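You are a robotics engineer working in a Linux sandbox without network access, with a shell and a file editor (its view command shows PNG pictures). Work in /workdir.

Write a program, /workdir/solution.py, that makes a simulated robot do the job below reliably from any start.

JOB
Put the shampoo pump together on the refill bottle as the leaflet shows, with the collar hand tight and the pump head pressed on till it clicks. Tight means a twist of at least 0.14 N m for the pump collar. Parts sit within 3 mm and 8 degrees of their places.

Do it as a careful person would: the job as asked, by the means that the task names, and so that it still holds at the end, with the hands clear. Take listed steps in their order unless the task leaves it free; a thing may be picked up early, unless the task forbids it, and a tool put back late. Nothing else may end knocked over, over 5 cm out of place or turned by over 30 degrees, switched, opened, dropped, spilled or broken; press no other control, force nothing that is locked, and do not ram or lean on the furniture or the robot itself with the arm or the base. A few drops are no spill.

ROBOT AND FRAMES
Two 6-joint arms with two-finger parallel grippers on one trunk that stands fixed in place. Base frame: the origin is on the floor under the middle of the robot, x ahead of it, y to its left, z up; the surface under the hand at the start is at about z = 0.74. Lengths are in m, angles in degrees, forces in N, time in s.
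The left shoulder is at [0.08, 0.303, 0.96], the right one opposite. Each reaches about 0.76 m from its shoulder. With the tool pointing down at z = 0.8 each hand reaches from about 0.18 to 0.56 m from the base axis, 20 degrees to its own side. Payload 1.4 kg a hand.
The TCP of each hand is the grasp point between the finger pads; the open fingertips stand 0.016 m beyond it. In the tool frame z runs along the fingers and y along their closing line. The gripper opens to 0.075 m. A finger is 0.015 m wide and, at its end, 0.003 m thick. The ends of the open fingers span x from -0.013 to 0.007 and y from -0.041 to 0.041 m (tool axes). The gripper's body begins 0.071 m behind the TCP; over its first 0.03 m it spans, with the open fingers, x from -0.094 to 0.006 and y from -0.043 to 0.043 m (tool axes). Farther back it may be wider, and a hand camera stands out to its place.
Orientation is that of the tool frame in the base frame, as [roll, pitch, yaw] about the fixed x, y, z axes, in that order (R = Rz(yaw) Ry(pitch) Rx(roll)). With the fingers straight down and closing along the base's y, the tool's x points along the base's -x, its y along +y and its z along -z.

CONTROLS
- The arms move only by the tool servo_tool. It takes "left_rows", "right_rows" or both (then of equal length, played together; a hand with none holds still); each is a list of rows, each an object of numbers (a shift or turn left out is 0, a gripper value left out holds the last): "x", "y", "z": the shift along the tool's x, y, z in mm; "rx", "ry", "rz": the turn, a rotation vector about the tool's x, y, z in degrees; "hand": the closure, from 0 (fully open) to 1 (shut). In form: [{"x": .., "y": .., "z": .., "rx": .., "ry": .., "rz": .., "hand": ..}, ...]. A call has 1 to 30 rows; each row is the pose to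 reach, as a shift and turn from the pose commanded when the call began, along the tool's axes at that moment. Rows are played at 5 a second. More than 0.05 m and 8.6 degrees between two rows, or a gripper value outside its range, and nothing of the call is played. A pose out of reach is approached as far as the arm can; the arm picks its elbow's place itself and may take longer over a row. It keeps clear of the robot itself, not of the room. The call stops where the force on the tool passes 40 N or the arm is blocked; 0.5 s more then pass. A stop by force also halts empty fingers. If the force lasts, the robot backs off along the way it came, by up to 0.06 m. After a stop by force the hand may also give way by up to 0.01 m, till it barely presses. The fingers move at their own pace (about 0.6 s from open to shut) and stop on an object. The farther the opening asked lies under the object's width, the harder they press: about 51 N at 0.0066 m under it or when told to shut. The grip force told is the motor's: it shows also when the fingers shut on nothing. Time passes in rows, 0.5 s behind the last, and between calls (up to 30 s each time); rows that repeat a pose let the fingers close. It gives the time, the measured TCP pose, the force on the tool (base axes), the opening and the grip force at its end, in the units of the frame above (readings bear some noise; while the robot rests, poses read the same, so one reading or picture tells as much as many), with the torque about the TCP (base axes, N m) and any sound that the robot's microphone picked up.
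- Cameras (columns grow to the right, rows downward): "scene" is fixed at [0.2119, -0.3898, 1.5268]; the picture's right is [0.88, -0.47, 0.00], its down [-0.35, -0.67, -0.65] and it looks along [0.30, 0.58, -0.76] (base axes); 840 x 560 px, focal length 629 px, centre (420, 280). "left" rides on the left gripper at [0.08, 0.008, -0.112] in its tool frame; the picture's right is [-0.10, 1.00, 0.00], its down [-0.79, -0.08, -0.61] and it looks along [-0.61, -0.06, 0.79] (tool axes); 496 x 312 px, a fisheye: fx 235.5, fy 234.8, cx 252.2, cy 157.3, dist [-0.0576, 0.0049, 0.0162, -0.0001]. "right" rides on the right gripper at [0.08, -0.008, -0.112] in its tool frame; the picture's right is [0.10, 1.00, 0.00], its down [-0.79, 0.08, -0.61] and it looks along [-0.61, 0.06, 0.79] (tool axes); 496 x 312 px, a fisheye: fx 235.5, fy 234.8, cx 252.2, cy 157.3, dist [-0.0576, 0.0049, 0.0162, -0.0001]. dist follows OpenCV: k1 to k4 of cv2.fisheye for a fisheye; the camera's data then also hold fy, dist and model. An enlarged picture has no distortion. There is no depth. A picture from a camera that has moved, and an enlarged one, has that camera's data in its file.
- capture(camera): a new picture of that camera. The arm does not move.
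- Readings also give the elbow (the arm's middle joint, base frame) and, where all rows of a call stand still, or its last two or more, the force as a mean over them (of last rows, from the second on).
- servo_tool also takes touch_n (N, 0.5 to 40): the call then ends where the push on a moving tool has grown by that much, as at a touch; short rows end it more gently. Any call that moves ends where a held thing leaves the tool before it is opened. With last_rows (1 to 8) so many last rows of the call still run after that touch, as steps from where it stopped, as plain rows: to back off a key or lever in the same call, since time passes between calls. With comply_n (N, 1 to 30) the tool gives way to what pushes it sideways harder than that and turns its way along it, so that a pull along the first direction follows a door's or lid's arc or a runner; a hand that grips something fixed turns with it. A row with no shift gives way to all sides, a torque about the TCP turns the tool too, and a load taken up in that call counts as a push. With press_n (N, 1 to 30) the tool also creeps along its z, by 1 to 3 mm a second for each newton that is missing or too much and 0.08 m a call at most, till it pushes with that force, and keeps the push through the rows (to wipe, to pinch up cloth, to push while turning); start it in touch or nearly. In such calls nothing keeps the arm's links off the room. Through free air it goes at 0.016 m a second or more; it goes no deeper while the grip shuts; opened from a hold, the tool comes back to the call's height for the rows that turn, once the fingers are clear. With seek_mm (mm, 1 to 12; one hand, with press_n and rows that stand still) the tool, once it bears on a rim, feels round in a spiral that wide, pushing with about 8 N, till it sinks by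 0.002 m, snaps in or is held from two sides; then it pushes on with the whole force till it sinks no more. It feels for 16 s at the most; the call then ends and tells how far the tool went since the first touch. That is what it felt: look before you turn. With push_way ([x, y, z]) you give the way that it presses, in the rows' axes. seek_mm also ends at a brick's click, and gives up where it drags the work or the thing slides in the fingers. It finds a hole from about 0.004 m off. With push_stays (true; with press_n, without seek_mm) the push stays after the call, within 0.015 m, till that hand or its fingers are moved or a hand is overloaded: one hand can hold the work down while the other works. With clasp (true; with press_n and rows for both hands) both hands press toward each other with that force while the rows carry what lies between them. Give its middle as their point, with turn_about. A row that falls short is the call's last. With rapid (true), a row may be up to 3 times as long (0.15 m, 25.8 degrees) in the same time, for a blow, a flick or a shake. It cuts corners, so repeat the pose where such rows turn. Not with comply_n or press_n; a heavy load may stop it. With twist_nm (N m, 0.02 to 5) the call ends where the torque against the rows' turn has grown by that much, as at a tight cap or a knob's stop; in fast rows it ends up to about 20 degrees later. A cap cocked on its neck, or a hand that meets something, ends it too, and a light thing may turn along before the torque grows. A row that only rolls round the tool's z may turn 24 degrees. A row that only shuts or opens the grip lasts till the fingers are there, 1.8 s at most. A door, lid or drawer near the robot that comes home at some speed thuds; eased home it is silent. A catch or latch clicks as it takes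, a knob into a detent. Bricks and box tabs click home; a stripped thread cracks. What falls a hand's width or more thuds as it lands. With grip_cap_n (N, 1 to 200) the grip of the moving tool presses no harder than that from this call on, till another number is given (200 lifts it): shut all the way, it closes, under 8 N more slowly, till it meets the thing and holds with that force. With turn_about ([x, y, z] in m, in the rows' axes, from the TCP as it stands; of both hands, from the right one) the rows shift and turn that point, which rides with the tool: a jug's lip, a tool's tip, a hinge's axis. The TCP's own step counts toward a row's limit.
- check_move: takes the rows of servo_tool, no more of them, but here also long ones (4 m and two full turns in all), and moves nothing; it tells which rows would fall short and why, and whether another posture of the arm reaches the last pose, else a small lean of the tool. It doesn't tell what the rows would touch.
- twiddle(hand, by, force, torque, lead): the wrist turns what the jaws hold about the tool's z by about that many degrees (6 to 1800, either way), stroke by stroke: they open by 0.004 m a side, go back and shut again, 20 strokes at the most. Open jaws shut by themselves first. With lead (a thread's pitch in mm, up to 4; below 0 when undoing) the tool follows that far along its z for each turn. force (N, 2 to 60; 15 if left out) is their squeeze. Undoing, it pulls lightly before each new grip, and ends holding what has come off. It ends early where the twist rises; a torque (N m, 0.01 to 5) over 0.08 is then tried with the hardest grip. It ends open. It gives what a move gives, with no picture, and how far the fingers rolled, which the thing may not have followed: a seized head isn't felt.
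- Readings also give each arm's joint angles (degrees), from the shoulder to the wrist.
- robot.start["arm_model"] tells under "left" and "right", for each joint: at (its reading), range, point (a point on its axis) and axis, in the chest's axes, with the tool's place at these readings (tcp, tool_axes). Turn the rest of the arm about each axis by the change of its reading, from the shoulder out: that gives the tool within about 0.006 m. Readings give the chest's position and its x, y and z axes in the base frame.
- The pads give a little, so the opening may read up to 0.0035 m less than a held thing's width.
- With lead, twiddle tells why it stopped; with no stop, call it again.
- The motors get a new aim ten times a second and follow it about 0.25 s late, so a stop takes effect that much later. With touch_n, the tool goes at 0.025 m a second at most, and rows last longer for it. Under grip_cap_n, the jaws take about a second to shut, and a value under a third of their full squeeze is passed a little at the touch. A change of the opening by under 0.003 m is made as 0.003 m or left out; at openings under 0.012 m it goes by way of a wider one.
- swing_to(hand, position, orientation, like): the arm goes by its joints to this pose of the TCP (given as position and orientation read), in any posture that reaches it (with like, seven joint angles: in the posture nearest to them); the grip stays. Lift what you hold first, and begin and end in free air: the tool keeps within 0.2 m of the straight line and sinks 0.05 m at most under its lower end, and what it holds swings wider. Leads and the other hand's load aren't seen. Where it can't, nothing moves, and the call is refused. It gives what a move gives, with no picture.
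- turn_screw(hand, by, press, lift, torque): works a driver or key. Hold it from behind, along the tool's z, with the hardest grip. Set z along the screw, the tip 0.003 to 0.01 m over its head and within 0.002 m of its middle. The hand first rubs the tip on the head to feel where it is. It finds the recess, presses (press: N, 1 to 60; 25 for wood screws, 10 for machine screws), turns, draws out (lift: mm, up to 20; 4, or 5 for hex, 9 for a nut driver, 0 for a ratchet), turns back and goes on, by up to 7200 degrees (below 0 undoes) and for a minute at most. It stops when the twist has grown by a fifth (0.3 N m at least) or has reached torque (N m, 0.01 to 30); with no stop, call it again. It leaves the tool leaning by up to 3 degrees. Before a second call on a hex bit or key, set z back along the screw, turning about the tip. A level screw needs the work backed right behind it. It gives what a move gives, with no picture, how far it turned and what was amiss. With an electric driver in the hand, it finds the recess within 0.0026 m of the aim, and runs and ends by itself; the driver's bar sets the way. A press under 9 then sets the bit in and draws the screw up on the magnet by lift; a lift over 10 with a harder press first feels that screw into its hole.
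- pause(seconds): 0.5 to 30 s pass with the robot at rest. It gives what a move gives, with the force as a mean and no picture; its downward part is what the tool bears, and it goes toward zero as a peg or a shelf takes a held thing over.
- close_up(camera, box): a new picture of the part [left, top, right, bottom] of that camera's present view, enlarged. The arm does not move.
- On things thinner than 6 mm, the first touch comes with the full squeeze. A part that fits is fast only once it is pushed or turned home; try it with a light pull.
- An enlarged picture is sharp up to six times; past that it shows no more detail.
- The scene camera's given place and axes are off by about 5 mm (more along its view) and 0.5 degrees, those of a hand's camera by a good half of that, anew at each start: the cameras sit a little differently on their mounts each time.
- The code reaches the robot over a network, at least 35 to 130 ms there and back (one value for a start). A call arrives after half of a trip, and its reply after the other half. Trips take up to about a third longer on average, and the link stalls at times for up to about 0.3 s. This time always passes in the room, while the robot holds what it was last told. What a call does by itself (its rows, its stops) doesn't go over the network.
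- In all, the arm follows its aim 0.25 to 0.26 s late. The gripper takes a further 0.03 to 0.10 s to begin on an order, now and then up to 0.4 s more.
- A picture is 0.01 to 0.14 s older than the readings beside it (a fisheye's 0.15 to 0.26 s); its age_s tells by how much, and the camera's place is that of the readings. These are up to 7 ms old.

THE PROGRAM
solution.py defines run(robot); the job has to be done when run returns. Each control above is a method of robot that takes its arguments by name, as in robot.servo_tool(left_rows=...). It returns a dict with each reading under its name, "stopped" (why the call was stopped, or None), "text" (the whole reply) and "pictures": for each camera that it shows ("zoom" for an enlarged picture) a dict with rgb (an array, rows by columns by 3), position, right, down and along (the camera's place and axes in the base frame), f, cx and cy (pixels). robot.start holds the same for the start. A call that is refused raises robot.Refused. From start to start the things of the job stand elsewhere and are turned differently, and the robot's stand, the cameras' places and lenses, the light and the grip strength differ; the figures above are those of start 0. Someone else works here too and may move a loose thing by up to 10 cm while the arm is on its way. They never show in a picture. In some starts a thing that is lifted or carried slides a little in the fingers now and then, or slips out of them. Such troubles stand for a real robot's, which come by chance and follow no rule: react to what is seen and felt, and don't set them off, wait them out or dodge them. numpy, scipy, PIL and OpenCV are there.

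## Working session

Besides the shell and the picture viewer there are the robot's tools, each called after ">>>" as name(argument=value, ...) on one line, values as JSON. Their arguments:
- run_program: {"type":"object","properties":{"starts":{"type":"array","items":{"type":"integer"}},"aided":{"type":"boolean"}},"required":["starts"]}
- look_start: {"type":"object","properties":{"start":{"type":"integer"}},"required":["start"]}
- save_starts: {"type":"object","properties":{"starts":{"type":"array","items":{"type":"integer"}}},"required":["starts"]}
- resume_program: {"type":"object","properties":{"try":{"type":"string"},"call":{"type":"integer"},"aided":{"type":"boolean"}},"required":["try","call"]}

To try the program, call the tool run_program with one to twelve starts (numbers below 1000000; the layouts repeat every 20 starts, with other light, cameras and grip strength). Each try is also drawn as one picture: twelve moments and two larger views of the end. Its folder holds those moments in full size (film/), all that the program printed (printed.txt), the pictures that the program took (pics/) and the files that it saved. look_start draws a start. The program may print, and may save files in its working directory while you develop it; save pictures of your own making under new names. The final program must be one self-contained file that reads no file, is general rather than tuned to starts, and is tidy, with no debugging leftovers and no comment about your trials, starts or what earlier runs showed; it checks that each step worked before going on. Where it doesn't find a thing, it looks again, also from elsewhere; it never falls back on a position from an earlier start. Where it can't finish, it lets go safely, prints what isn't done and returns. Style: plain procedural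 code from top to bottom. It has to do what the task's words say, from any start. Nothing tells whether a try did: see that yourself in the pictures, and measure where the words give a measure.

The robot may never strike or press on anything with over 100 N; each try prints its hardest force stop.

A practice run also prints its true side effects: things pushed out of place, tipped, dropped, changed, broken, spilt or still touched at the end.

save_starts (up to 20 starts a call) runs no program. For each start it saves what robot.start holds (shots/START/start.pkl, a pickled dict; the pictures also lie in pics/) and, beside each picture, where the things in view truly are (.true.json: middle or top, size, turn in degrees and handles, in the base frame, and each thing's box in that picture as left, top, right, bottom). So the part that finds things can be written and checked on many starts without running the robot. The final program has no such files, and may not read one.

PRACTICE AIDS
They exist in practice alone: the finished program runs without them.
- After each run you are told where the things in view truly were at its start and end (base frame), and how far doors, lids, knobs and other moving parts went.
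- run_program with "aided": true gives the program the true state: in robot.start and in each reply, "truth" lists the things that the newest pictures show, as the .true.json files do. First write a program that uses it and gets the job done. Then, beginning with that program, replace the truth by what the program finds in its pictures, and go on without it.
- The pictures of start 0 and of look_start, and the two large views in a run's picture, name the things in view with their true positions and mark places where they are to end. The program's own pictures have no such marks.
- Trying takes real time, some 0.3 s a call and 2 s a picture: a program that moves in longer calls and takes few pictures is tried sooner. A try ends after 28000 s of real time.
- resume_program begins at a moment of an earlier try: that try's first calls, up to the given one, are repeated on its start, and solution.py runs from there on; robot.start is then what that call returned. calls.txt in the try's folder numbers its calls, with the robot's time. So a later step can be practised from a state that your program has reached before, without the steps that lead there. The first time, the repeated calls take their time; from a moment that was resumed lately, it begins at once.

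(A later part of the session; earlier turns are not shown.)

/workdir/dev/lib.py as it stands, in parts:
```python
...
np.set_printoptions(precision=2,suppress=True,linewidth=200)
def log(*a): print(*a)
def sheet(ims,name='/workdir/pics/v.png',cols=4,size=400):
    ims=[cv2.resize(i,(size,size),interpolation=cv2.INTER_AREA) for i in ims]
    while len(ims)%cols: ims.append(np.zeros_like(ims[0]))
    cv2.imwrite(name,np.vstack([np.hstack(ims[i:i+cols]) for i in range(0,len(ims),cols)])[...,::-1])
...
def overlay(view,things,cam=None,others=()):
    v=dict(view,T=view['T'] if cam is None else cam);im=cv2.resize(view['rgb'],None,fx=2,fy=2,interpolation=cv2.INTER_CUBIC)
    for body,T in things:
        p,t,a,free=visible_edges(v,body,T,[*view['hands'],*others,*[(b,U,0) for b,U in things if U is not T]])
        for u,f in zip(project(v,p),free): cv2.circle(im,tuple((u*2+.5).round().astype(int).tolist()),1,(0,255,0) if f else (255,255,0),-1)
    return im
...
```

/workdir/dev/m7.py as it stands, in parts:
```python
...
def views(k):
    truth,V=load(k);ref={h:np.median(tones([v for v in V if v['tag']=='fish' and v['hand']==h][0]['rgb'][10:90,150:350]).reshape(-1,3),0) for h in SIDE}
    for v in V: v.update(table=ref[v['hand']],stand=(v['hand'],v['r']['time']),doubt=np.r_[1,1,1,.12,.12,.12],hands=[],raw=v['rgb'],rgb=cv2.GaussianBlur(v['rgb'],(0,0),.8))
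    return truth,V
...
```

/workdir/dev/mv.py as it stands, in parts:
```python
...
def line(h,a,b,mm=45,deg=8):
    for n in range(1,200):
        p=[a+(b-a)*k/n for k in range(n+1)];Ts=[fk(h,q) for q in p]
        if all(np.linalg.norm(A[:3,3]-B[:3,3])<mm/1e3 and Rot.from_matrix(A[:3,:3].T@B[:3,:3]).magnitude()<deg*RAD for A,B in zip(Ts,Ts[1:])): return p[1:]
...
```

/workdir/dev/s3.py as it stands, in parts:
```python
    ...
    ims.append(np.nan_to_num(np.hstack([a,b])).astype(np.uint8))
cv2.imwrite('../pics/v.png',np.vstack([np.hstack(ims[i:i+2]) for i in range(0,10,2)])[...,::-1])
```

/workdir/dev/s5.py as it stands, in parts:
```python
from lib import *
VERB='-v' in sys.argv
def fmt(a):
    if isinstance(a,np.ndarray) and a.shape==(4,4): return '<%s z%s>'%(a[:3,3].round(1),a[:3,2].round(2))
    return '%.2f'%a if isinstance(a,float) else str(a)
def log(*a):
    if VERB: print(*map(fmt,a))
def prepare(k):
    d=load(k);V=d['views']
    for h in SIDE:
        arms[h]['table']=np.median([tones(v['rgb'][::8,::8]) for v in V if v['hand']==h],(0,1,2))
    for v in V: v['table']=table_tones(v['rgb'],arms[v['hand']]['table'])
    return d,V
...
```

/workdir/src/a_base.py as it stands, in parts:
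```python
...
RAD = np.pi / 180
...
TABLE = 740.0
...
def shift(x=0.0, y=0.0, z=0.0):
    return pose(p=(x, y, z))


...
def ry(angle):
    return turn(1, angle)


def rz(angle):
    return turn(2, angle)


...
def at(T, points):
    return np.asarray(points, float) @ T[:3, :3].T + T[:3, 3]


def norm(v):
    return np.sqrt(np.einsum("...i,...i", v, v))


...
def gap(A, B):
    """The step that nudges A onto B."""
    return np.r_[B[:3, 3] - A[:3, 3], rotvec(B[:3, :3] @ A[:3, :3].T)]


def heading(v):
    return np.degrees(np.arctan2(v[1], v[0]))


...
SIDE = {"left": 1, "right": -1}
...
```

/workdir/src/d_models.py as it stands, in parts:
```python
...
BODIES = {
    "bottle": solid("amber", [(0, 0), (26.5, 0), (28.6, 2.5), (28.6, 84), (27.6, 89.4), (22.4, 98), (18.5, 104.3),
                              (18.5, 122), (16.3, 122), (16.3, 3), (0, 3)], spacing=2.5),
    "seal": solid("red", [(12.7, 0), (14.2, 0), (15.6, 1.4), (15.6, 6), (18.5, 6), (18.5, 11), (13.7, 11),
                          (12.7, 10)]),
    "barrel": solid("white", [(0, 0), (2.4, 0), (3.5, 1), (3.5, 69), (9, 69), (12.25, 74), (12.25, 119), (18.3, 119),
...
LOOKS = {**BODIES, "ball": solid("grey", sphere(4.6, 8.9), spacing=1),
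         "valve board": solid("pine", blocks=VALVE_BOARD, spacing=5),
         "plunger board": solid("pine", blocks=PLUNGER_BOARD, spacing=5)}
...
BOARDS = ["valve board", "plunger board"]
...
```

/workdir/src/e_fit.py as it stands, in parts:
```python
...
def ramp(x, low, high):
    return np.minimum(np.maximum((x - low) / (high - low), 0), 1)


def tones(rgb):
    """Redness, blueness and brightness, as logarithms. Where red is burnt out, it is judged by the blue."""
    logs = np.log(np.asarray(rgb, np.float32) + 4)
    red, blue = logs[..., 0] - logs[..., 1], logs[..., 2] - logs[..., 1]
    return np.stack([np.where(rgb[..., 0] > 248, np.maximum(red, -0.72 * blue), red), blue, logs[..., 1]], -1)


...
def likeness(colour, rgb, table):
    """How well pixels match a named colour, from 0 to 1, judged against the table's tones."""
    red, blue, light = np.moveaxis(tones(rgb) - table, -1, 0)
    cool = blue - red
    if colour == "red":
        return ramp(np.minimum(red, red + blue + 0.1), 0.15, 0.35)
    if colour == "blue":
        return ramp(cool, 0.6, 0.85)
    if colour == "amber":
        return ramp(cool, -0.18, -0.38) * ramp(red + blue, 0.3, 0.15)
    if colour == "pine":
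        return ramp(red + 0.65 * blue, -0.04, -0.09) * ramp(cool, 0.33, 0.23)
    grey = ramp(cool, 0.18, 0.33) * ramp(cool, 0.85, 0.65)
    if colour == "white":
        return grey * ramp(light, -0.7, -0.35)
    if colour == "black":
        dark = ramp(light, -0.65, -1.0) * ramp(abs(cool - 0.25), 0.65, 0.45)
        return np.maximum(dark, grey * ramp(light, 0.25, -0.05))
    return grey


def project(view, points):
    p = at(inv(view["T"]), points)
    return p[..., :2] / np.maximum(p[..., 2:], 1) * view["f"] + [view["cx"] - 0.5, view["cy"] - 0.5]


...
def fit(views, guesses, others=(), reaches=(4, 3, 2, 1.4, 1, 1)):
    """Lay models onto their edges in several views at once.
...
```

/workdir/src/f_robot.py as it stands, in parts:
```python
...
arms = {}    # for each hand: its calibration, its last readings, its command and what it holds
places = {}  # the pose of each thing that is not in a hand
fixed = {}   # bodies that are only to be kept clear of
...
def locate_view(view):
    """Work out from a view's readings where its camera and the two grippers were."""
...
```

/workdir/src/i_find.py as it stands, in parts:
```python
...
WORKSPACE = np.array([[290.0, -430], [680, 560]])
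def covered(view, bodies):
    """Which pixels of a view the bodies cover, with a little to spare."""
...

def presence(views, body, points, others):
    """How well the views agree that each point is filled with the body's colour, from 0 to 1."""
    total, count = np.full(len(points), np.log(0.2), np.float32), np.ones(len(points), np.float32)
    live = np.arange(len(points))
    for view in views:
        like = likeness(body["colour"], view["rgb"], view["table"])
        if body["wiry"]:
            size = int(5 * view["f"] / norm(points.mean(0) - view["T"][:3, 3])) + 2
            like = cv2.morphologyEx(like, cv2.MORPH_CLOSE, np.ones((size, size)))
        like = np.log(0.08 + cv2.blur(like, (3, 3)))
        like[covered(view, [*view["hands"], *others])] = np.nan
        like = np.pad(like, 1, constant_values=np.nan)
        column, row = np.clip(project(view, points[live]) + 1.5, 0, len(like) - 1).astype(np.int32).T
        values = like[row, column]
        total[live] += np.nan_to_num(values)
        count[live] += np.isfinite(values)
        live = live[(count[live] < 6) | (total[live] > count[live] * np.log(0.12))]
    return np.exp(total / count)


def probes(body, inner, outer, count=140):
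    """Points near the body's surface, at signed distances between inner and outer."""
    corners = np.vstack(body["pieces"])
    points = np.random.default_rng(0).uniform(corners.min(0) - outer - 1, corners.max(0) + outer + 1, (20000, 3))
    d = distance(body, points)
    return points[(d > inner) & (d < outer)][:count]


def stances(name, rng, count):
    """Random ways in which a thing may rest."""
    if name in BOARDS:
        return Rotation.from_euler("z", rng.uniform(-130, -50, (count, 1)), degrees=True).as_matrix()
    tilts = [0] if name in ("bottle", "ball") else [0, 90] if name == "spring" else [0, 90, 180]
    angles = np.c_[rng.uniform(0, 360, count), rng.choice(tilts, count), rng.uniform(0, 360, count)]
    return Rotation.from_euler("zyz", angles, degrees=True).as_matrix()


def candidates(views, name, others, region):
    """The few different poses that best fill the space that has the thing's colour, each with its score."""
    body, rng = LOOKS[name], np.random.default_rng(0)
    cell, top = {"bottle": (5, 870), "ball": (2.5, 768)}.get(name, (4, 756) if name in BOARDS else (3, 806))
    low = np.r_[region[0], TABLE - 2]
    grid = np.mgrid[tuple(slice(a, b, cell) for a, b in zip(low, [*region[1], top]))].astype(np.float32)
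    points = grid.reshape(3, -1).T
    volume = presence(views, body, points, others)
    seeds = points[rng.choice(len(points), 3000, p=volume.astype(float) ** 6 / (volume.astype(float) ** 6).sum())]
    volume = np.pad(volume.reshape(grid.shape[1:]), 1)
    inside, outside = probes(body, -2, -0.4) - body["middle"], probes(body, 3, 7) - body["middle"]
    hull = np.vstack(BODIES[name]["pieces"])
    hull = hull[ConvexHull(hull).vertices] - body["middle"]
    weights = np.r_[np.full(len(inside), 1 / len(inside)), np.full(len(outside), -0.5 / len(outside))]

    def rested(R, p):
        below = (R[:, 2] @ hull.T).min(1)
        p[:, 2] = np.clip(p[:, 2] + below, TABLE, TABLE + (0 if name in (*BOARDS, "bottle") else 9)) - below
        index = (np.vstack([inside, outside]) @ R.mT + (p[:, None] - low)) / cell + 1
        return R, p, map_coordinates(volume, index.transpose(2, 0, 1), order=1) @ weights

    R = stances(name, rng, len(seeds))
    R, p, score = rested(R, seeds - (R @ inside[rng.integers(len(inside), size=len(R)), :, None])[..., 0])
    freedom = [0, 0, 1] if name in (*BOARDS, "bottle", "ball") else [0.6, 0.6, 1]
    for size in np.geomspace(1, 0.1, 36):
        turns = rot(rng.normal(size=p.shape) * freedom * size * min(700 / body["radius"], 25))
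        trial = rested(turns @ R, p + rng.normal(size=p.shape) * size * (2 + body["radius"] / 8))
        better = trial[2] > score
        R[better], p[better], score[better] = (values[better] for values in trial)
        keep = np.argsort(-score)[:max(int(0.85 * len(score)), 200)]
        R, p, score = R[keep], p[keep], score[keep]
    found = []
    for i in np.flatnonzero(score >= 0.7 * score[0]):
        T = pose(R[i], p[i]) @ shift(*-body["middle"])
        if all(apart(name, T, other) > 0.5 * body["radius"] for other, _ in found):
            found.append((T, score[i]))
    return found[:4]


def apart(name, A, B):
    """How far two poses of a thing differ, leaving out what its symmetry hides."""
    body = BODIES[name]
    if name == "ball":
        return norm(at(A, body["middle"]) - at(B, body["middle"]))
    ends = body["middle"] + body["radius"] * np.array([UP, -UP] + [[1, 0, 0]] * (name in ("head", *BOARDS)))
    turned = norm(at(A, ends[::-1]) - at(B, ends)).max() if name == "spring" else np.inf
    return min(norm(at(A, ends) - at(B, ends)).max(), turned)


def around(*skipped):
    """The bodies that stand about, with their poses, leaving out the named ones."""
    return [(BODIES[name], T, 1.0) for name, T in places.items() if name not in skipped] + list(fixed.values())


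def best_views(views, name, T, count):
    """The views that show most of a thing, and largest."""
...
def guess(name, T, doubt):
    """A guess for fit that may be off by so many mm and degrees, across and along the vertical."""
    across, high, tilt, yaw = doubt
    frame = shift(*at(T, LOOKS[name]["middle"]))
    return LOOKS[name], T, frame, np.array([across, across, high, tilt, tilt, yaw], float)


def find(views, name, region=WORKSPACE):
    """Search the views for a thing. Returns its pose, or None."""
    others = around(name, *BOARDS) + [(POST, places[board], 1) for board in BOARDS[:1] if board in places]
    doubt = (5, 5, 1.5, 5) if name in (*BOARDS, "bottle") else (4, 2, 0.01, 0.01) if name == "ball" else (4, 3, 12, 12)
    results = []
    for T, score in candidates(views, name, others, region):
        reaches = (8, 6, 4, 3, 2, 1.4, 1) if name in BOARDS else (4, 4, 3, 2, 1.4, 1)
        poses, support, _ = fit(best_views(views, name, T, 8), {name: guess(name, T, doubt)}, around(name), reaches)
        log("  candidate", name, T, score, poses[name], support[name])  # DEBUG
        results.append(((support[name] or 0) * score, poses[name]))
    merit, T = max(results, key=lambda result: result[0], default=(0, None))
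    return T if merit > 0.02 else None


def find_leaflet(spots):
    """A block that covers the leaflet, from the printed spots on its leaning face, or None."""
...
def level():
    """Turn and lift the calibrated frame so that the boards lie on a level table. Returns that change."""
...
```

```bash
cd /workdir; python3 - <<'E'
s=open('/workdir/src/e_fit.py').read()
s=s.replace("ramp(red + 0.65 * blue, -0.04, -0.09)","ramp(red + 0.65 * blue, -0.015, -0.05)")
open('/workdir/src/e_fit.py','w').write(s)
s=open('/workdir/src/i_find.py').read()
a=s.index('def stances(');b=s.index('def apart(')
s=s[:a]+'''def candidates(views, name, others, region):
    """For each way in which a thing may rest, the poses that best fill the space that has its colour, with scores."""
    body, rng = LOOKS[name], np.random.default_rng(0)
    cell, top = {"bottle": (5, 870), "ball": (2.5, 768)}.get(name, (4, 756) if name in BOARDS else (3, 806))
    low = np.r_[region[0], TABLE - 2]
    grid = np.mgrid[tuple(slice(a, b, cell) for a, b in zip(low, [*region[1], top]))].astype(np.float32)
    points = grid.reshape(3, -1).T
    volume = presence(views, body, points, others)
    odds = volume.astype(float) ** 5
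    volume = np.pad(volume.reshape(grid.shape[1:]), 1)
    inside, outside = probes(body, -2, -0.4) - body["middle"], probes(body, 3, 7) - body["middle"]
    hull = np.vstack(BODIES[name]["pieces"])
    hull = hull[ConvexHull(hull).vertices] - body["middle"]
    weights = np.r_[np.full(len(inside), 1 / len(inside)), np.full(len(outside), -0.5 / len(outside))]
    stands = name in (*BOARDS, "bottle")

    def rested(angles, p):
        R = Rotation.from_euler("zyz", angles, degrees=True).as_matrix()
        below = (R[:, 2] @ hull.T).min(1)
        p[:, 2] = np.clip(p[:, 2] + below, TABLE, TABLE + (0 if stands else 9)) - below
        index = (np.vstack([inside, outside]) @ R.mT + (p[:, None] - low)) / cell + 1
        return angles, p, map_coordinates(volume, index.transpose(2, 0, 1), order=1) @ weights

    found = []
    for least, most in STANCES[name]:
        limits = np.array([[-135, 0, 0], [-45, 0, 0]] if name in BOARDS else [[-999, least, -999], [999, most, 999]])
        angles = rng.uniform(*limits, (1500, 3))
        p = points[rng.choice(len(points), len(angles), p=odds / odds.sum())] - Rotation.from_euler(
            "zyz", angles, degrees=True).apply(inside[rng.integers(len(inside), size=len(angles))])
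        angles, p, score = rested(angles, p)
        for size in np.geomspace(1, 0.1, 30):
            turns = rng.normal(size=p.shape) * size * min(700 / body["radius"], 25)
            trial = rested(np.clip(angles + turns, *limits), p + rng.normal(size=p.shape) * size * (2 + body["radius"] / 8))
            better = trial[2] > score
            angles[better], p[better], score[better] = (values[better] for values in trial)
            keep = np.argsort(-score)[:max(int(0.88 * len(score)), 120)]
            angles, p, score = angles[keep], p[keep], score[keep]
        best = []
        for (spin, tilt, yaw), middle, value in zip(angles, p, score):
            T = shift(*middle) @ rz(yaw) @ ry(tilt) @ rz(spin) @ shift(*-body["middle"])
            if len(best) < 2 and all(apart(name, T, other) > body["radius"] for other, _ in best):
                best.append((T, value))
        found += best
    return [(T, value) for T, value in found if value > 0.75 * max(value for _, value in found)]


'''+s[b:]
s=s.replace('''560]])
''','''560]])
STANDING, LYING, UPSIDE_DOWN = (0, 24), (80, 100), (156, 180)
STANCES = {"seal": [STANDING, UPSIDE_DOWN], "barrel": [(75, 105)], "ball": [(0, 0)], "spring": [STANDING, LYING],
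           "piston": [STANDING, LYING], "collar": [STANDING, LYING, UPSIDE_DOWN], "head": [STANDING, LYING, UPSIDE_DOWN],
           **dict.fromkeys([*BOARDS, "bottle"], [(0, 0)])}
''',1)
open('/workdir/src/i_find.py','w').write(s)
s=open('/workdir/dev/lib.py').read()
s=s.replace("def log(*a): print(*a)",'''VERB='-v' in sys.argv
def fmt(a):
    if isinstance(a,np.ndarray) and a.shape==(4,4): return '<%s z%s>'%(a[:3,3].round(1),a[:3,2].round(2))
    if isinstance(a,dict): return '{'+', '.join(f'{k}: {fmt(v)}' for k,v in a.items())+'}'
    return '%.2f'%a if isinstance(a,float) else str(a)
def log(*a):
    if VERB: print(*map(fmt,a))''')
open('/workdir/dev/lib.py','w').write(s)
s=open('/workdir/dev/s5.py').read()
s=s[:s.index("VERB=")]+s[s.index("def prepare"):]
open('/workdir/dev/s5.py','w').write(s)
E
cd dev; export OMP_NUM_THREADS=1; python3 s5.py -v 0 > /tmp/a.txt & python3 s5.py -v 4 > /tmp/b.txt; wait; cat /tmp/a.txt /tmp/b.txt
```

```text
  candidate valve board <[534.1 -43.  740. ] z[0. 0. 1.]> 0.49 <[530.2 -49.7 739.1] z[ 0.06 -0.01  1.  ]> 0.41
  candidate plunger board <[527.9 -53.1 740. ] z[0. 0. 1.]> 0.48 <[530.9 -57.1 736. ] z[ 0.01 -0.01  1.  ]> 0.24
0 level [-0.06  0.01  1.01 -0.39 -1.95  0.  ] board tilts [array([1.22, 0.1 ]), array([-1.23,  0.01])] leaflet [666.  59. 740.] 270.0 t 3.7
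  candidate bottle <[512.1 163.8 740. ] z[0. 0. 1.]> 0.35 <[515.4 162.6 739.4] z[-0.02  0.    1.  ]> 0.48
  candidate collar <[ 511.7 -117.2  749.2] z[-0.06 -0.4   0.91]> 0.57 <[ 511.7 -122.7  748.3] z[-0.03  0.    1.  ]> 0.59
  candidate collar <[ 504.3 -105.7  763.6] z[ 0.28 -0.96 -0.02]> 0.62 <[ 506.7 -107.1  761.5] z[ 0.06 -1.    0.05]> 0.31
  candidate collar <[ 521.2 -139.7  762.6] z[-0.49  0.87  0.01]> 0.60 <[ 520.2 -137.9  767.1] z[-0.46  0.88 -0.15]> 0.38
  candidate collar <[ 516.6 -126.2  780.6] z[-0.22  0.28 -0.94]> 0.56 <[ 511.  -122.4  781.6] z[ 0.01 -0.03 -1.  ]> 0.52
  candidate piston <[474.    7.  746.8] z[-0. -0.  1.]> 0.61 <[474.2   7.3 745.5] z[-0.03  0.01  1.  ]> 0.96
  candidate seal <[490.  273.9 747.6] z[0.03 0.19 0.98]> 0.67 <[490.2 275.2 747.7] z[-0.03  0.    1.  ]> 0.81
  candidate seal <[490.  276.  760.5] z[-0.07 -0.11 -0.99]> 0.66 <[488.2 276.  762.3] z[ 0.22 -0.06 -0.97]> 0.67
  candidate barrel <[504.6 306.8 795.9] z[ 0.43  0.87 -0.25]> 0.39 <[503.6 305.8 800. ] z[ 0.46  0.83 -0.31]> 0.24
  candidate barrel <[597.7 297.8 748.8] z[-0.39  0.91  0.15]> 0.38 <[594.  294.1 751.9] z[-0.33  0.94  0.12]> 0.60
  candidate head <[ 452.9 -129.9  743.1] z[ 0.14 -0.27  0.95]> 0.64 <[ 455.5 -129.3  743.6] z[-0.1  -0.33  0.94]> 0.66
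  candidate head <[ 452.2 -130.8  742.4] z[ 0.06 -0.23  0.97]> 0.57 <[ 455.4 -129.3  743.9] z[-0.11 -0.34  0.94]> 0.27
  candidate head <[ 466.4 -138.8  757.5] z[-0.94  0.28 -0.17]> 0.66 <[ 466.8 -136.7  760.2] z[-0.93  0.25 -0.26]> 0.41
  candidate head <[ 441.8 -129.   757.5] z[ 0.89 -0.42 -0.17]> 0.65 <[ 443.2 -128.2  757.8] z[ 0.9  -0.42 -0.16]> 0.49
  candidate head <[ 453.2 -137.   768.1] z[ 0.    0.16 -0.99]> 0.64 <[ 452.2 -138.4  773. ] z[ 0.12  0.26 -0.96]> 0.63
  candidate head <[ 456.2 -139.7  767.4] z[-0.18  0.33 -0.93]> 0.57 <[ 454.2 -140.3  767.6] z[ 0.05  0.52 -0.85]> 0.30
  candidate spring <[502.9 353.9 747.9] z[-0.09 -0.2   0.98]> 0.49 <[503.4 350.2 747.1] z[-0.01  0.01  1.  ]> 0.96
  candidate spring <[518.3 350.  757.3] z[-0.98  0.08  0.17]> 0.38 <[523.5 352.5 754.9] z[-0.99 -0.1   0.06]> 0.47
  candidate ball <[ 293.4 -309.7  744.6] z[0. 0. 1.]> 0.26 <[ 293.4 -309.7  744.6] z[-0. -0.  1.]> 0.00
  candidate ball <[ 294.  -310.2  740. ] z[0. 0. 1.]> 0.25 <[ 293.7 -310.1  740. ] z[-0.  0.  1.]> 0.00
   valve  [  11 -386    2] 1/0 | plunge [ 3  0 -2] 1/0 | bottle [-2  1 -1] 1/0 | collar [-1  0  0] 1/0 | piston [ 0  0 -3] 1/0 | seal [0 0 0] 1/0 | barrel [1 0 0] 83/83 | head [ 0  0 -3] 19/21 | spring [ 1  0 -1] 0/0 MISSING {'ball'} t 39.5
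  candidate valve board <[504.4 -91.9 740. ] z[0. 0. 1.]> 0.21 <[516.7 -91.9 736.8] z[0.04 0.03 1.  ]> 0.40
  candidate plunger board <[510.3 -95.7 740. ] z[0. 0. 1.]> 0.25 <[516.2 -98.8 737.4] z[0.03 0.   1.  ]> 0.52
4 level [-0.13 -0.08  5.43  1.07 -1.74  0.  ] board tilts [array([0.27, 0.82]), array([-0.28, -0.83])] leaflet [653. 178. 740.] 280.0 t 3.6
  candidate bottle <[516.2  61.2 740. ] z[0. 0. 1.]> 0.33 <[518.9  61.8 742.9] z[-0.02 -0.01  1.  ]> 0.55
  candidate collar <[ 461.1 -193.9  740. ] z[0. 0. 1.]> 0.55 <[ 460.1 -190.   744.2] z[-0.02 -0.25  0.97]> 0.53
  candidate collar <[ 464.5 -174.6  762.8] z[-0.19 -0.98  0.02]> 0.55 <[ 468.2 -173.7  756. ] z[-0.28 -0.9   0.33]> 0.36
  candidate collar <[ 443.8 -183.4  763. ] z[ 0.85 -0.53 -0.  ]> 0.54 <[ 442.4 -186.1  768.7] z[ 0.88 -0.43 -0.21]> 0.40
  candidate collar <[ 461.3 -201.7  780.5] z[-0.    0.34 -0.94]> 0.55 <[ 460.7 -198.   777.9] z[ 0.01  0.25 -0.97]> 0.42
  candidate piston <[299.5 549.7 741.8] z[-0.11  0.07  0.99]> 0.15 <[299.5 549.7 741.8] z[-0.11  0.07  0.99]> None
  candidate piston <[317.5 549.5 743.2] z[0.4  0.07 0.91]> 0.14 <[317.5 549.5 743.2] z[0.4  0.07 0.91]> None
  candidate piston <[296.4 472.4 756.5] z[-0.03 -1.    0.07]> 0.14 <[296.4 472.4 756.5] z[-0.03 -1.    0.07]> None
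  candidate piston <[669.5  88.8 748.8] z[0.07 0.98 0.17]> 0.14 <[669.5  88.8 748.8] z[0.07 0.98 0.17]> None
  candidate seal <[503.9 200.4 754.7] z[0.05 0.4  0.91]> 0.39 <[506.4 202.3 755.2] z[-0.08  0.09  0.99]> 0.28
  candidate seal <[505.6 205.5 766.5] z[-0.06 -0.4  -0.91]> 0.40 <[503.6 204.4 765.1] z[ 0.15 -0.08 -0.99]> 0.29
  candidate seal <[506.2 196.6 765.6] z[-0.02  0.35 -0.94]> 0.32 <[506.4 199.3 764.4] z[-0.06  0.18 -0.98]> 0.24
  candidate barrel <[638.4 295.  752.3] z[-0.38 -0.92  0.14]> 0.23 <[648.1 287.9 752.2] z[-0.46 -0.87  0.17]> 0.13
  candidate barrel <[554.  137.3 749.3] z[0.62 0.77 0.17]> 0.22 <[548.2 142.8 748. ] z[0.67 0.71 0.2 ]> 0.19
  candidate head <[ 504.7 -123.2  751. ] z[ 0.05 -0.31  0.95]> 0.60 <[ 506.1 -127.5  749.2] z[ 0.03 -0.01  1.  ]> 0.58
  candidate head <[ 502.9 -122.8  751.4] z[ 0.17 -0.35  0.92]> 0.52 <[ 506.  -127.3  749.1] z[ 0.01 -0.09  1.  ]> 0.24
  candidate head <[ 509.7 -140.4  764.3] z[-0.36  0.93 -0.07]> 0.61 <[ 511.  -141.7  764.9] z[-0.31  0.93 -0.19]> 0.38
  candidate head <[ 504.4 -114.   761.1] z[ 0.15 -0.98  0.11]> 0.60 <[ 504.3 -114.8  762.6] z[ 0.07 -0.99  0.14]> 0.38
  candidate head <[ 509.  -130.2  775.7] z[-0.33  0.24 -0.91]> 0.60 <[ 509.9 -131.2  774.2] z[-0.35  0.34 -0.88]> 0.42
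  candidate head <[ 502.4 -130.3  775.7] z[ 0.26  0.28 -0.92]> 0.53 <[ 504.2 -129.5  774.3] z[ 0.27  0.19 -0.95]> 0.23
  candidate spring <[423.7 224.6 748.7] z[-0.04 -0.1   0.99]> 0.55 <[423.8 222.1 746.8] z[-0.03  0.01  1.  ]> 0.94
  candidate ball <[542.8 139.4 741.9] z[0. 0. 1.]> 0.31 <[544.5 139.2 742.2] z[-0.  0.  1.]> 0.00
  candidate ball <[508.9  25.  749. ] z[0. 0. 1.]> 0.30 <[510.8  25.  748.1] z[0. 0. 1.]> 0.00
   valve  [   6 -364    0] 0/0 | plunge [2 1 0] 0/0 | bottle [ 0 -1  3] 1/0 | collar [-1  0 -2] 14/14 | seal [-2  2  7] 170/0 | barrel [-29 -45  10] 78/83 | head [-1  0  2] 1/0 | spring [ 1 -2  7] 2/0 MISSING {'piston', 'ball'} t 41.5
```

```bash
cd /workdir/dev; cat > s6.py <<'E'
from lib import *
from s5 import prepare
rows=[]
for k in map(int,sys.argv[1].split(',')):
    d,V=prepare(k);L=find_leaflet(d['spots']);row=[]
    print(k,[arms[h]['table'] for h in SIDE])
    for n in sys.argv[2].split(','):
        n={'board':'valve board'}.get(n,n)
        g=np.mgrid[680:290:-3.,560:-430:-3.,742:(750 if 'board' in n else 860 if n=='bottle' else 790):4.].astype(np.float32)
        v=presence(V,LOOKS[n],g.reshape(3,-1).T,[L]).reshape(g.shape[1:]).max(2)
        im=cv2.applyColorMap((v.clip(0,1)*255).astype(np.uint8),cv2.COLORMAP_TURBO);cv2.putText(im,f'{k} {n}',(2,125),0,.4,(255,255,255));row.append(im)
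    rows.append(np.hstack(row))
cv2.imwrite('../pics/v.png',np.vstack(rows))
E
python3 s6.py 0,1,2,3,4,6,8,11,13,14 board,bottle,barrel,ball,collar,piston
```

```text
0 [array([ 0.24, -0.31,  4.95], dtype=float32), array([ 0.29, -0.33,  5.  ], dtype=float32)]
1 [array([ 0.25, -0.39,  4.93], dtype=float32), array([ 0.28, -0.39,  5.  ], dtype=float32)]
2 [array([ 0.26, -0.34,  4.77], dtype=float32), array([ 0.26, -0.32,  4.87], dtype=float32)]
3 [array([ 0.27, -0.37,  4.8 ], dtype=float32), array([ 0.29, -0.35,  4.81], dtype=float32)]
4 [array([ 0.25, -0.35,  5.41], dtype=float32), array([ 0.28, -0.39,  5.06], dtype=float32)]
6 [array([ 0.3 , -0.37,  4.89], dtype=float32), array([ 0.02, -0.23,  4.93], dtype=float32)]
8 [array([ 0.28, -0.36,  4.92], dtype=float32), array([ 0.29, -0.36,  5.02], dtype=float32)]
11 [array([ 0.34, -0.42,  4.86], dtype=float32), array([ 0.26, -0.38,  4.96], dtype=float32)]
13 [array([ 0.28, -0.35,  4.83], dtype=float32), array([ 0.23, -0.32,  4.92], dtype=float32)]
14 [array([ 0.27, -0.36,  4.85], dtype=float32), array([ 0.28, -0.37,  4.92], dtype=float32)]
```

View /workdir/pics/v.png

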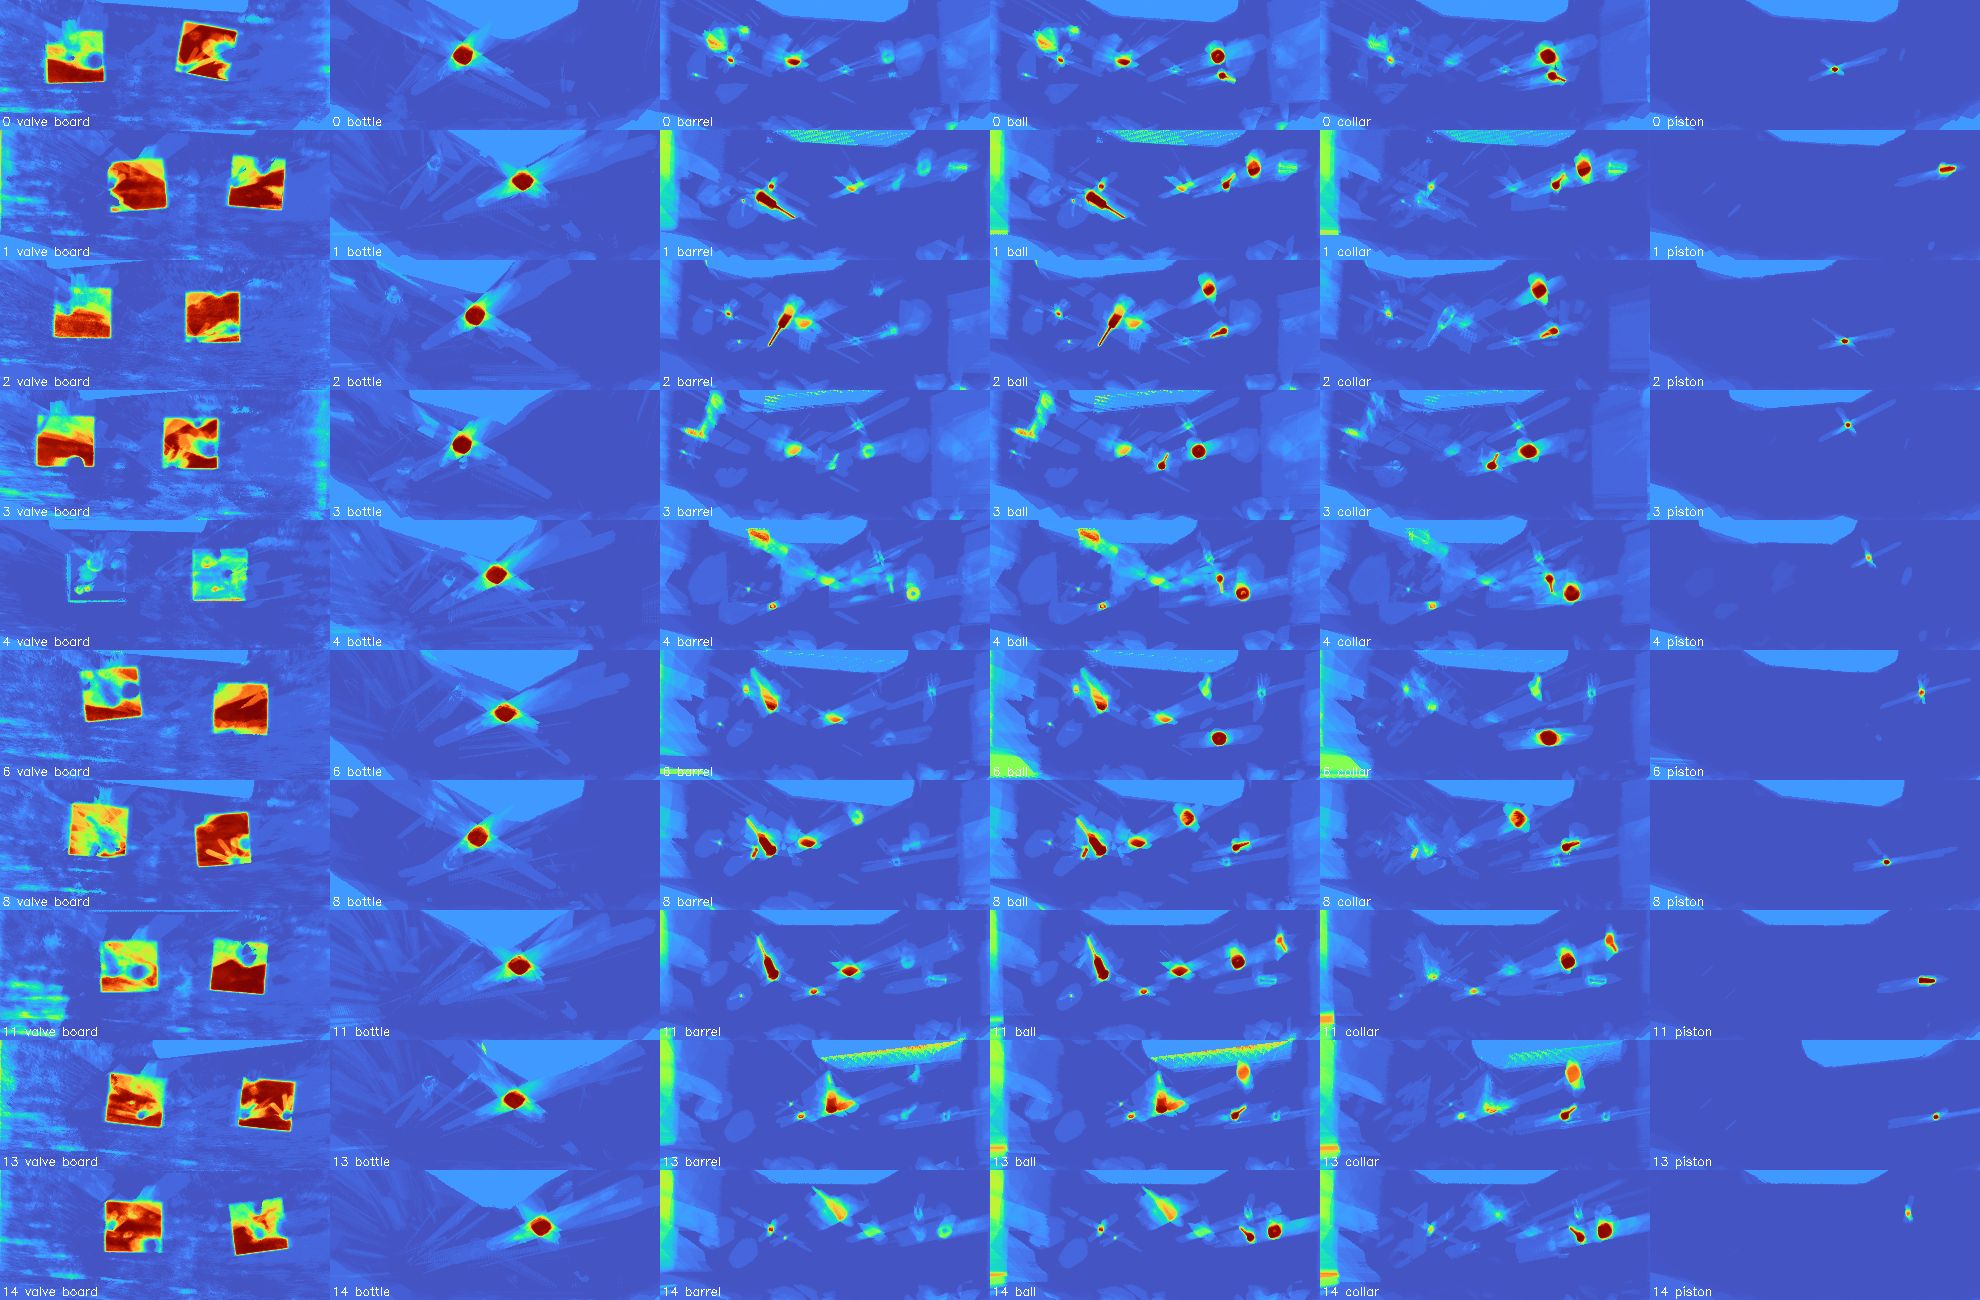

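```bash
cd /workdir; python3 - <<'E'
s=open('/workdir/src/i_find.py').read()
a=s.index('def presence(');b=s.index('def probes(')
s=s[:a]+'''def sample(view, picture, points, others):
    """The values of a picture made from a view at points in space; NaN where the view does not show them."""
    picture = np.pad(np.where(covered(view, [*view["hands"], *others]), np.nan, picture), 1, constant_values=np.nan)
    column, row = np.clip(project(view, points) + 1.5, 0, len(picture) - 1).astype(np.int32).T
    return picture[row, column]


def presence(views, body, points, others):
    """How well the views agree that each point is filled with the body's colour, from 0 to 1."""
    total, count = np.full(len(points), np.log(0.2), np.float32), np.ones(len(points), np.float32)
    live = np.arange(len(points))
    for view in views:
        like = likeness(body["colour"], view["rgb"], view["table"])
        if body["wiry"] or body["colour"] == "grey":
            size = int(5 * view["f"] / norm(points[len(points) // 2] - view["T"][:3, 3])) + 2
            like = cv2.morphologyEx(like, cv2.MORPH_CLOSE, np.ones((size, size)))
        values = sample(view, np.log(0.08 + cv2.blur(like, (3, 3))), points[live], others)
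        total[live] += np.nan_to_num(values)
        count[live] += np.isfinite(values)
        live = live[(count[live] < 6) | (total[live] > count[live] * np.log(0.12))]
    return np.exp(total / count)


def find_boards(views):
    """Enter the two boards in places, found by their outlines in a plan of the table made from all the views."""
    cell = 2.5
    grid = np.mgrid[tuple(slice(a, b, cell) for a, b in zip(*WORKSPACE))]
    points = np.c_[grid.reshape(2, -1).T, np.full(grid[0].size, TABLE + 4)]
    layers = []
    for view in views:
        red, blue, light = cv2.split(cv2.GaussianBlur(tones(view["rgb"]), (0, 0), 1.5))
        slopes = [cv2.Sobel(image, -1, *way) / 8 for image in (3 * red + 2 * blue, light) for way in ((1, 0), (0, 1))]
        layers.append(sample(view, ramp(norm(np.dstack(slopes)), 0.005, 0.02), points, around()))
    plan = (np.nansum(layers, 0) / (np.isfinite(layers).sum(0) + 1)).reshape(grid[0].shape).astype(np.float32)
    plan = np.maximum(plan - cv2.blur(plan, (9, 9)), 0)
    yaws, scores = np.arange(-134, -45, 1.5), []
    for yaw in yaws:
        corners = at(rz(yaw), [(-82, -75, 0), (82, -75, 0), (82, 75, 0), (-82, 75, 0)])[:, 1::-1] / cell + 48
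        sides = [cv2.line(np.zeros((97, 97), np.float32), a, b, 1, 2)
                 for a, b in itertools.pairwise(corners[[0, 1, 2, 3, 0]].round().astype(int).tolist())]
        scores.append(sum(np.sqrt(abs(cv2.filter2D(plan, -1, side / side.sum(), borderType=0))) for side in sides))
    scores, found = np.array(scores), []
    for _ in BOARDS:
        k, i, j = np.unravel_index(scores.argmax(), scores.shape)
        found.append(shift(*grid[:, i, j], TABLE) @ rz(yaws[k]))
        log("  board", found[-1], yaws[k], scores.max())  # DEBUG
        scores[:, norm(np.moveaxis(grid, 0, -1) - grid[:, i, j]) < 150] = 0
    for name, T in zip(BOARDS, sorted(found, key=lambda T: -T[1, 3])):
        close = best_views(views, name, T, 12)
        poses, support, _ = fit(close, {name: guess(name, T, (5, 6, 1.5, 3))}, around(), (6, 5, 4, 3, 2, 1.4, 1))
        log("  ", name, poses[name], support[name])  # DEBUG
        places[name] = poses[name]


'''+s[b:]
s=s.replace('''{"bottle": (5, 870), "ball": (2.5, 768)}.get(name, (4, 756) if name in BOARDS else (3, 806))''','''{"bottle": (5, 870), "ball": (2.5, 768)}.get(name, (3, 806))''')
s=s.replace("odds = volume.astype(float) ** 5","odds = np.maximum(volume.astype(float) - 0.2, 1e-3) ** 3")
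s=s.replace("-0.5 / len(outside)","-0.8 / len(outside)")
s=s.replace('''    stands = name in (*BOARDS, "bottle")
''','').replace("(0 if stands else 9)",'(0 if name == "bottle" else 9)')
s=s.replace("np.array([[-135, 0, 0], [-45, 0, 0]] if name in BOARDS else [[-999, least, -999], [999, most, 999]])","np.array([[-999, least, -999], [999, most, 999]])")
s=s.replace('''           **dict.fromkeys([*BOARDS, "bottle"], [(0, 0)])}''','''           "bottle": [(0, 0)]}''')
s=s.replace('''(name in ("head", *BOARDS))''','''(name == "head")''')
s=s.replace('''(5, 5, 1.5, 5) if name in (*BOARDS, "bottle") else (4, 2, 0.01, 0.01) if name == "ball" else (4, 3, 12, 12)''','''{"bottle": (5, 1, 0.3, 0.01), "ball": (4, 2, 0.01, 0.01)}.get(name, (4, 3, 12, 12))''')
s=s.replace('''        reaches = (8, 6, 4, 3, 2, 1.4, 1) if name in BOARDS else (4, 4, 3, 2, 1.4, 1)
''','').replace("around(name), reaches)","around(name))")
open('/workdir/src/i_find.py','w').write(s)
s=open('/workdir/src/e_fit.py').read()
s=s.replace("return ramp(red + 0.65 * blue, -0.015, -0.05) * ramp(cool, 0.33, 0.23)","return (0.4 + 0.6 * ramp(red + 0.65 * blue, -0.015, -0.05)) * ramp(cool, 0.33, 0.23)")
open('/workdir/src/e_fit.py','w').write(s)
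E
cd dev; cat > s7.py <<'E'
from lib import *
from s5 import prepare
for k in [int(a) for a in sys.argv[1:] if a!='-v']:
    d,V=prepare(k);t0=time.time();fixed['leaflet']=find_leaflet(d['spots'])
    find_boards(V);G=level()
    A=np.array([d['truth'][n]['centre'] for n in BOARDS])[:,:2]*1e3;B=np.array([places[n][:2,3] for n in BOARDS]);y=heading(B[0]-B[1])-heading(A[0]-A[1])
    print(k,'level',gap(shift(510,50,740),G@shift(510,50,740))[2:5],'tilts',*[(places[n][:3,2]/RAD)[:2] for n in places],'dist %.1f'%(norm(B[0]-B[1])-norm(A[0]-A[1])),'shift',(B-A).mean(0).round(),'yaw',[round(float(heading(places[n][:3,0])-y-d['truth'][n]['yaw']),1) for n in BOARDS],'t %.1f'%(time.time()-t0),flush=True)
    if len(sys.argv)<4:
        for v in V: locate_view(v)
        sheet([overlay(v,[(LOOKS[n],places[n])]) for n in BOARDS for v in best_views(V,n,places[n],6)],size=450)
E
export OMP_NUM_THREADS=1; python3 s7.py $(seq 0 9) > /tmp/a.txt & python3 s7.py $(seq 10 19) > /tmp/b.txt; wait; cat /tmp/a.txt /tmp/b.txt; python3 s7.py 4 -v
```

```text
0 level [ 0.22  0.   -0.75] tilts [-1.74  1.32] [ 2.24 -0.2 ] dist -222.8 shift [  42. -101.] yaw [17.2, 24.8] t 3.7
1 level [ 5.59  0.32 -1.84] tilts [-0.71 -0.36] [ 0.72 -0.18] dist -2.2 shift [ 4. -9.] yaw [0.3, -0.4] t 2.7
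2 level [ 0.9  -0.13 -0.83] tilts [-1.82  1.08] [2.21 0.59] dist 6.0 shift [38. -8.] yaw [9.8, 9.9] t 3.2
3 level [ 2.37  0.45 -2.07] tilts [-1.57 -0.54] [ 1.56 -0.05] dist 1.6 shift [11. -6.] yaw [0.2, -0.0] t 3.0
4 level [ 0.93 -0.05 -2.5 ] tilts [0.33 0.32] [-0.34  0.41] dist -1.2 shift [-3.  3.] yaw [-0.1, -0.4] t 2.9
5 level [ 4.37  0.1  -2.51] tilts [-0.63 -0.55] [ 0.61 -0.22] dist -1.1 shift [-2.  5.] yaw [-0.1, 0.2] t 2.6
6 level [ 3.63 -0.53 -1.8 ] tilts [1.   0.44] [-0.85  0.67] dist -1.5 shift [-4. -6.] yaw [0.4, 0.1] t 3.4
7 level [ 3.61  0.08 -1.43] tilts [-0.7  -0.32] [ 0.72 -0.18] dist 0.8 shift [3. 3.] yaw [0.4, 0.8] t 3.0
8 level [ 1.18 -0.4  -0.69] tilts [-0.49  0.98] [0.53 0.84] dist 171.8 shift [-12.  90.] yaw [-2.3, -2.8] t 2.8
9 level [ 1.98  0.31 -2.62] tilts [-0.74 -0.43] [0.72 0.31] dist -0.2 shift [-13.  -3.] yaw [0.2, -0.1] t 3.6
10 level [-1.12  1.07 -0.22] tilts [ 1.46 -1.26] [-0.9  -1.42] dist -10.4 shift [35. -5.] yaw [-12.0, -10.0] t 3.8
11 level [2.38 0.2  0.37] tilts [-0.56  2.05] [ 1.05 -0.2 ] dist -164.4 shift [ 18. -79.] yaw [8.1, 14.1] t 2.8
12 level [ 1.09 -0.33 -1.82] tilts [ 0.46 -0.22] [-0.4   0.76] dist -2.3 shift [  4. -10.] yaw [-0.1, -0.0] t 2.7
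13 level [ 8.53  0.26 -3.36] tilts [-0.64 -0.87] [0.61 0.01] dist -3.9 shift [-11.  -4.] yaw [0.2, 0.4] t 2.6
14 level [ 2.07  0.25 -2.22] tilts [-0.64 -0.45] [0.65 0.17] dist -3.3 shift [-6. -9.] yaw [0.1, -0.3] t 2.5
15 level [ 0.68 -0.78 -1.3 ] tilts [-1.19 -0.01] [1.19 0.75] dist 170.3 shift [-11.  85.] yaw [0.1, 0.0] t 2.4
16 level [-1.28 -0.06 -2.03] tilts [ 0.1  -0.01] [-0.08  0.48] dist -1.7 shift [-14.  -2.] yaw [0.3, -0.1] t 2.9
17 level [ 2.7  -0.18 -2.27] tilts [0.34 0.17] [-0.33  0.67] dist -1.2 shift [-8.  6.] yaw [0.1, -0.1] t 2.6
18 level [-1.29 -0.41 -1.41] tilts [-1.46 -0.07] [1.47 1.52] dist 170.7 shift [-7. 89.] yaw [-0.7, -1.2] t 3.0
19 level [ 4.36 -0.01 -3.36] tilts [-0.09 -0.23] [0.09 0.27] dist -2.2 shift [-7.  3.] yaw [0.2, 0.1] t 3.8
  board <[512.5 275.  740. ] z[0. 0. 1.]> -90.50 1.4181244
  board <[ 515. -100.  740.] z[0. 0. 1.]> -90.50 1.4041522
   valve board <[511.4 272.2 739.4] z[0.05 0.   1.  ]> 0.46
   plunger board <[516.2 -98.6 738.4] z[0.04 0.01 1.  ]> 0.57
4 level [ 0.93 -0.05 -2.5 ] tilts [0.33 0.32] [-0.34  0.41] dist -1.2 shift [-3.  3.] yaw [-0.1, -0.4] t 3.2
```

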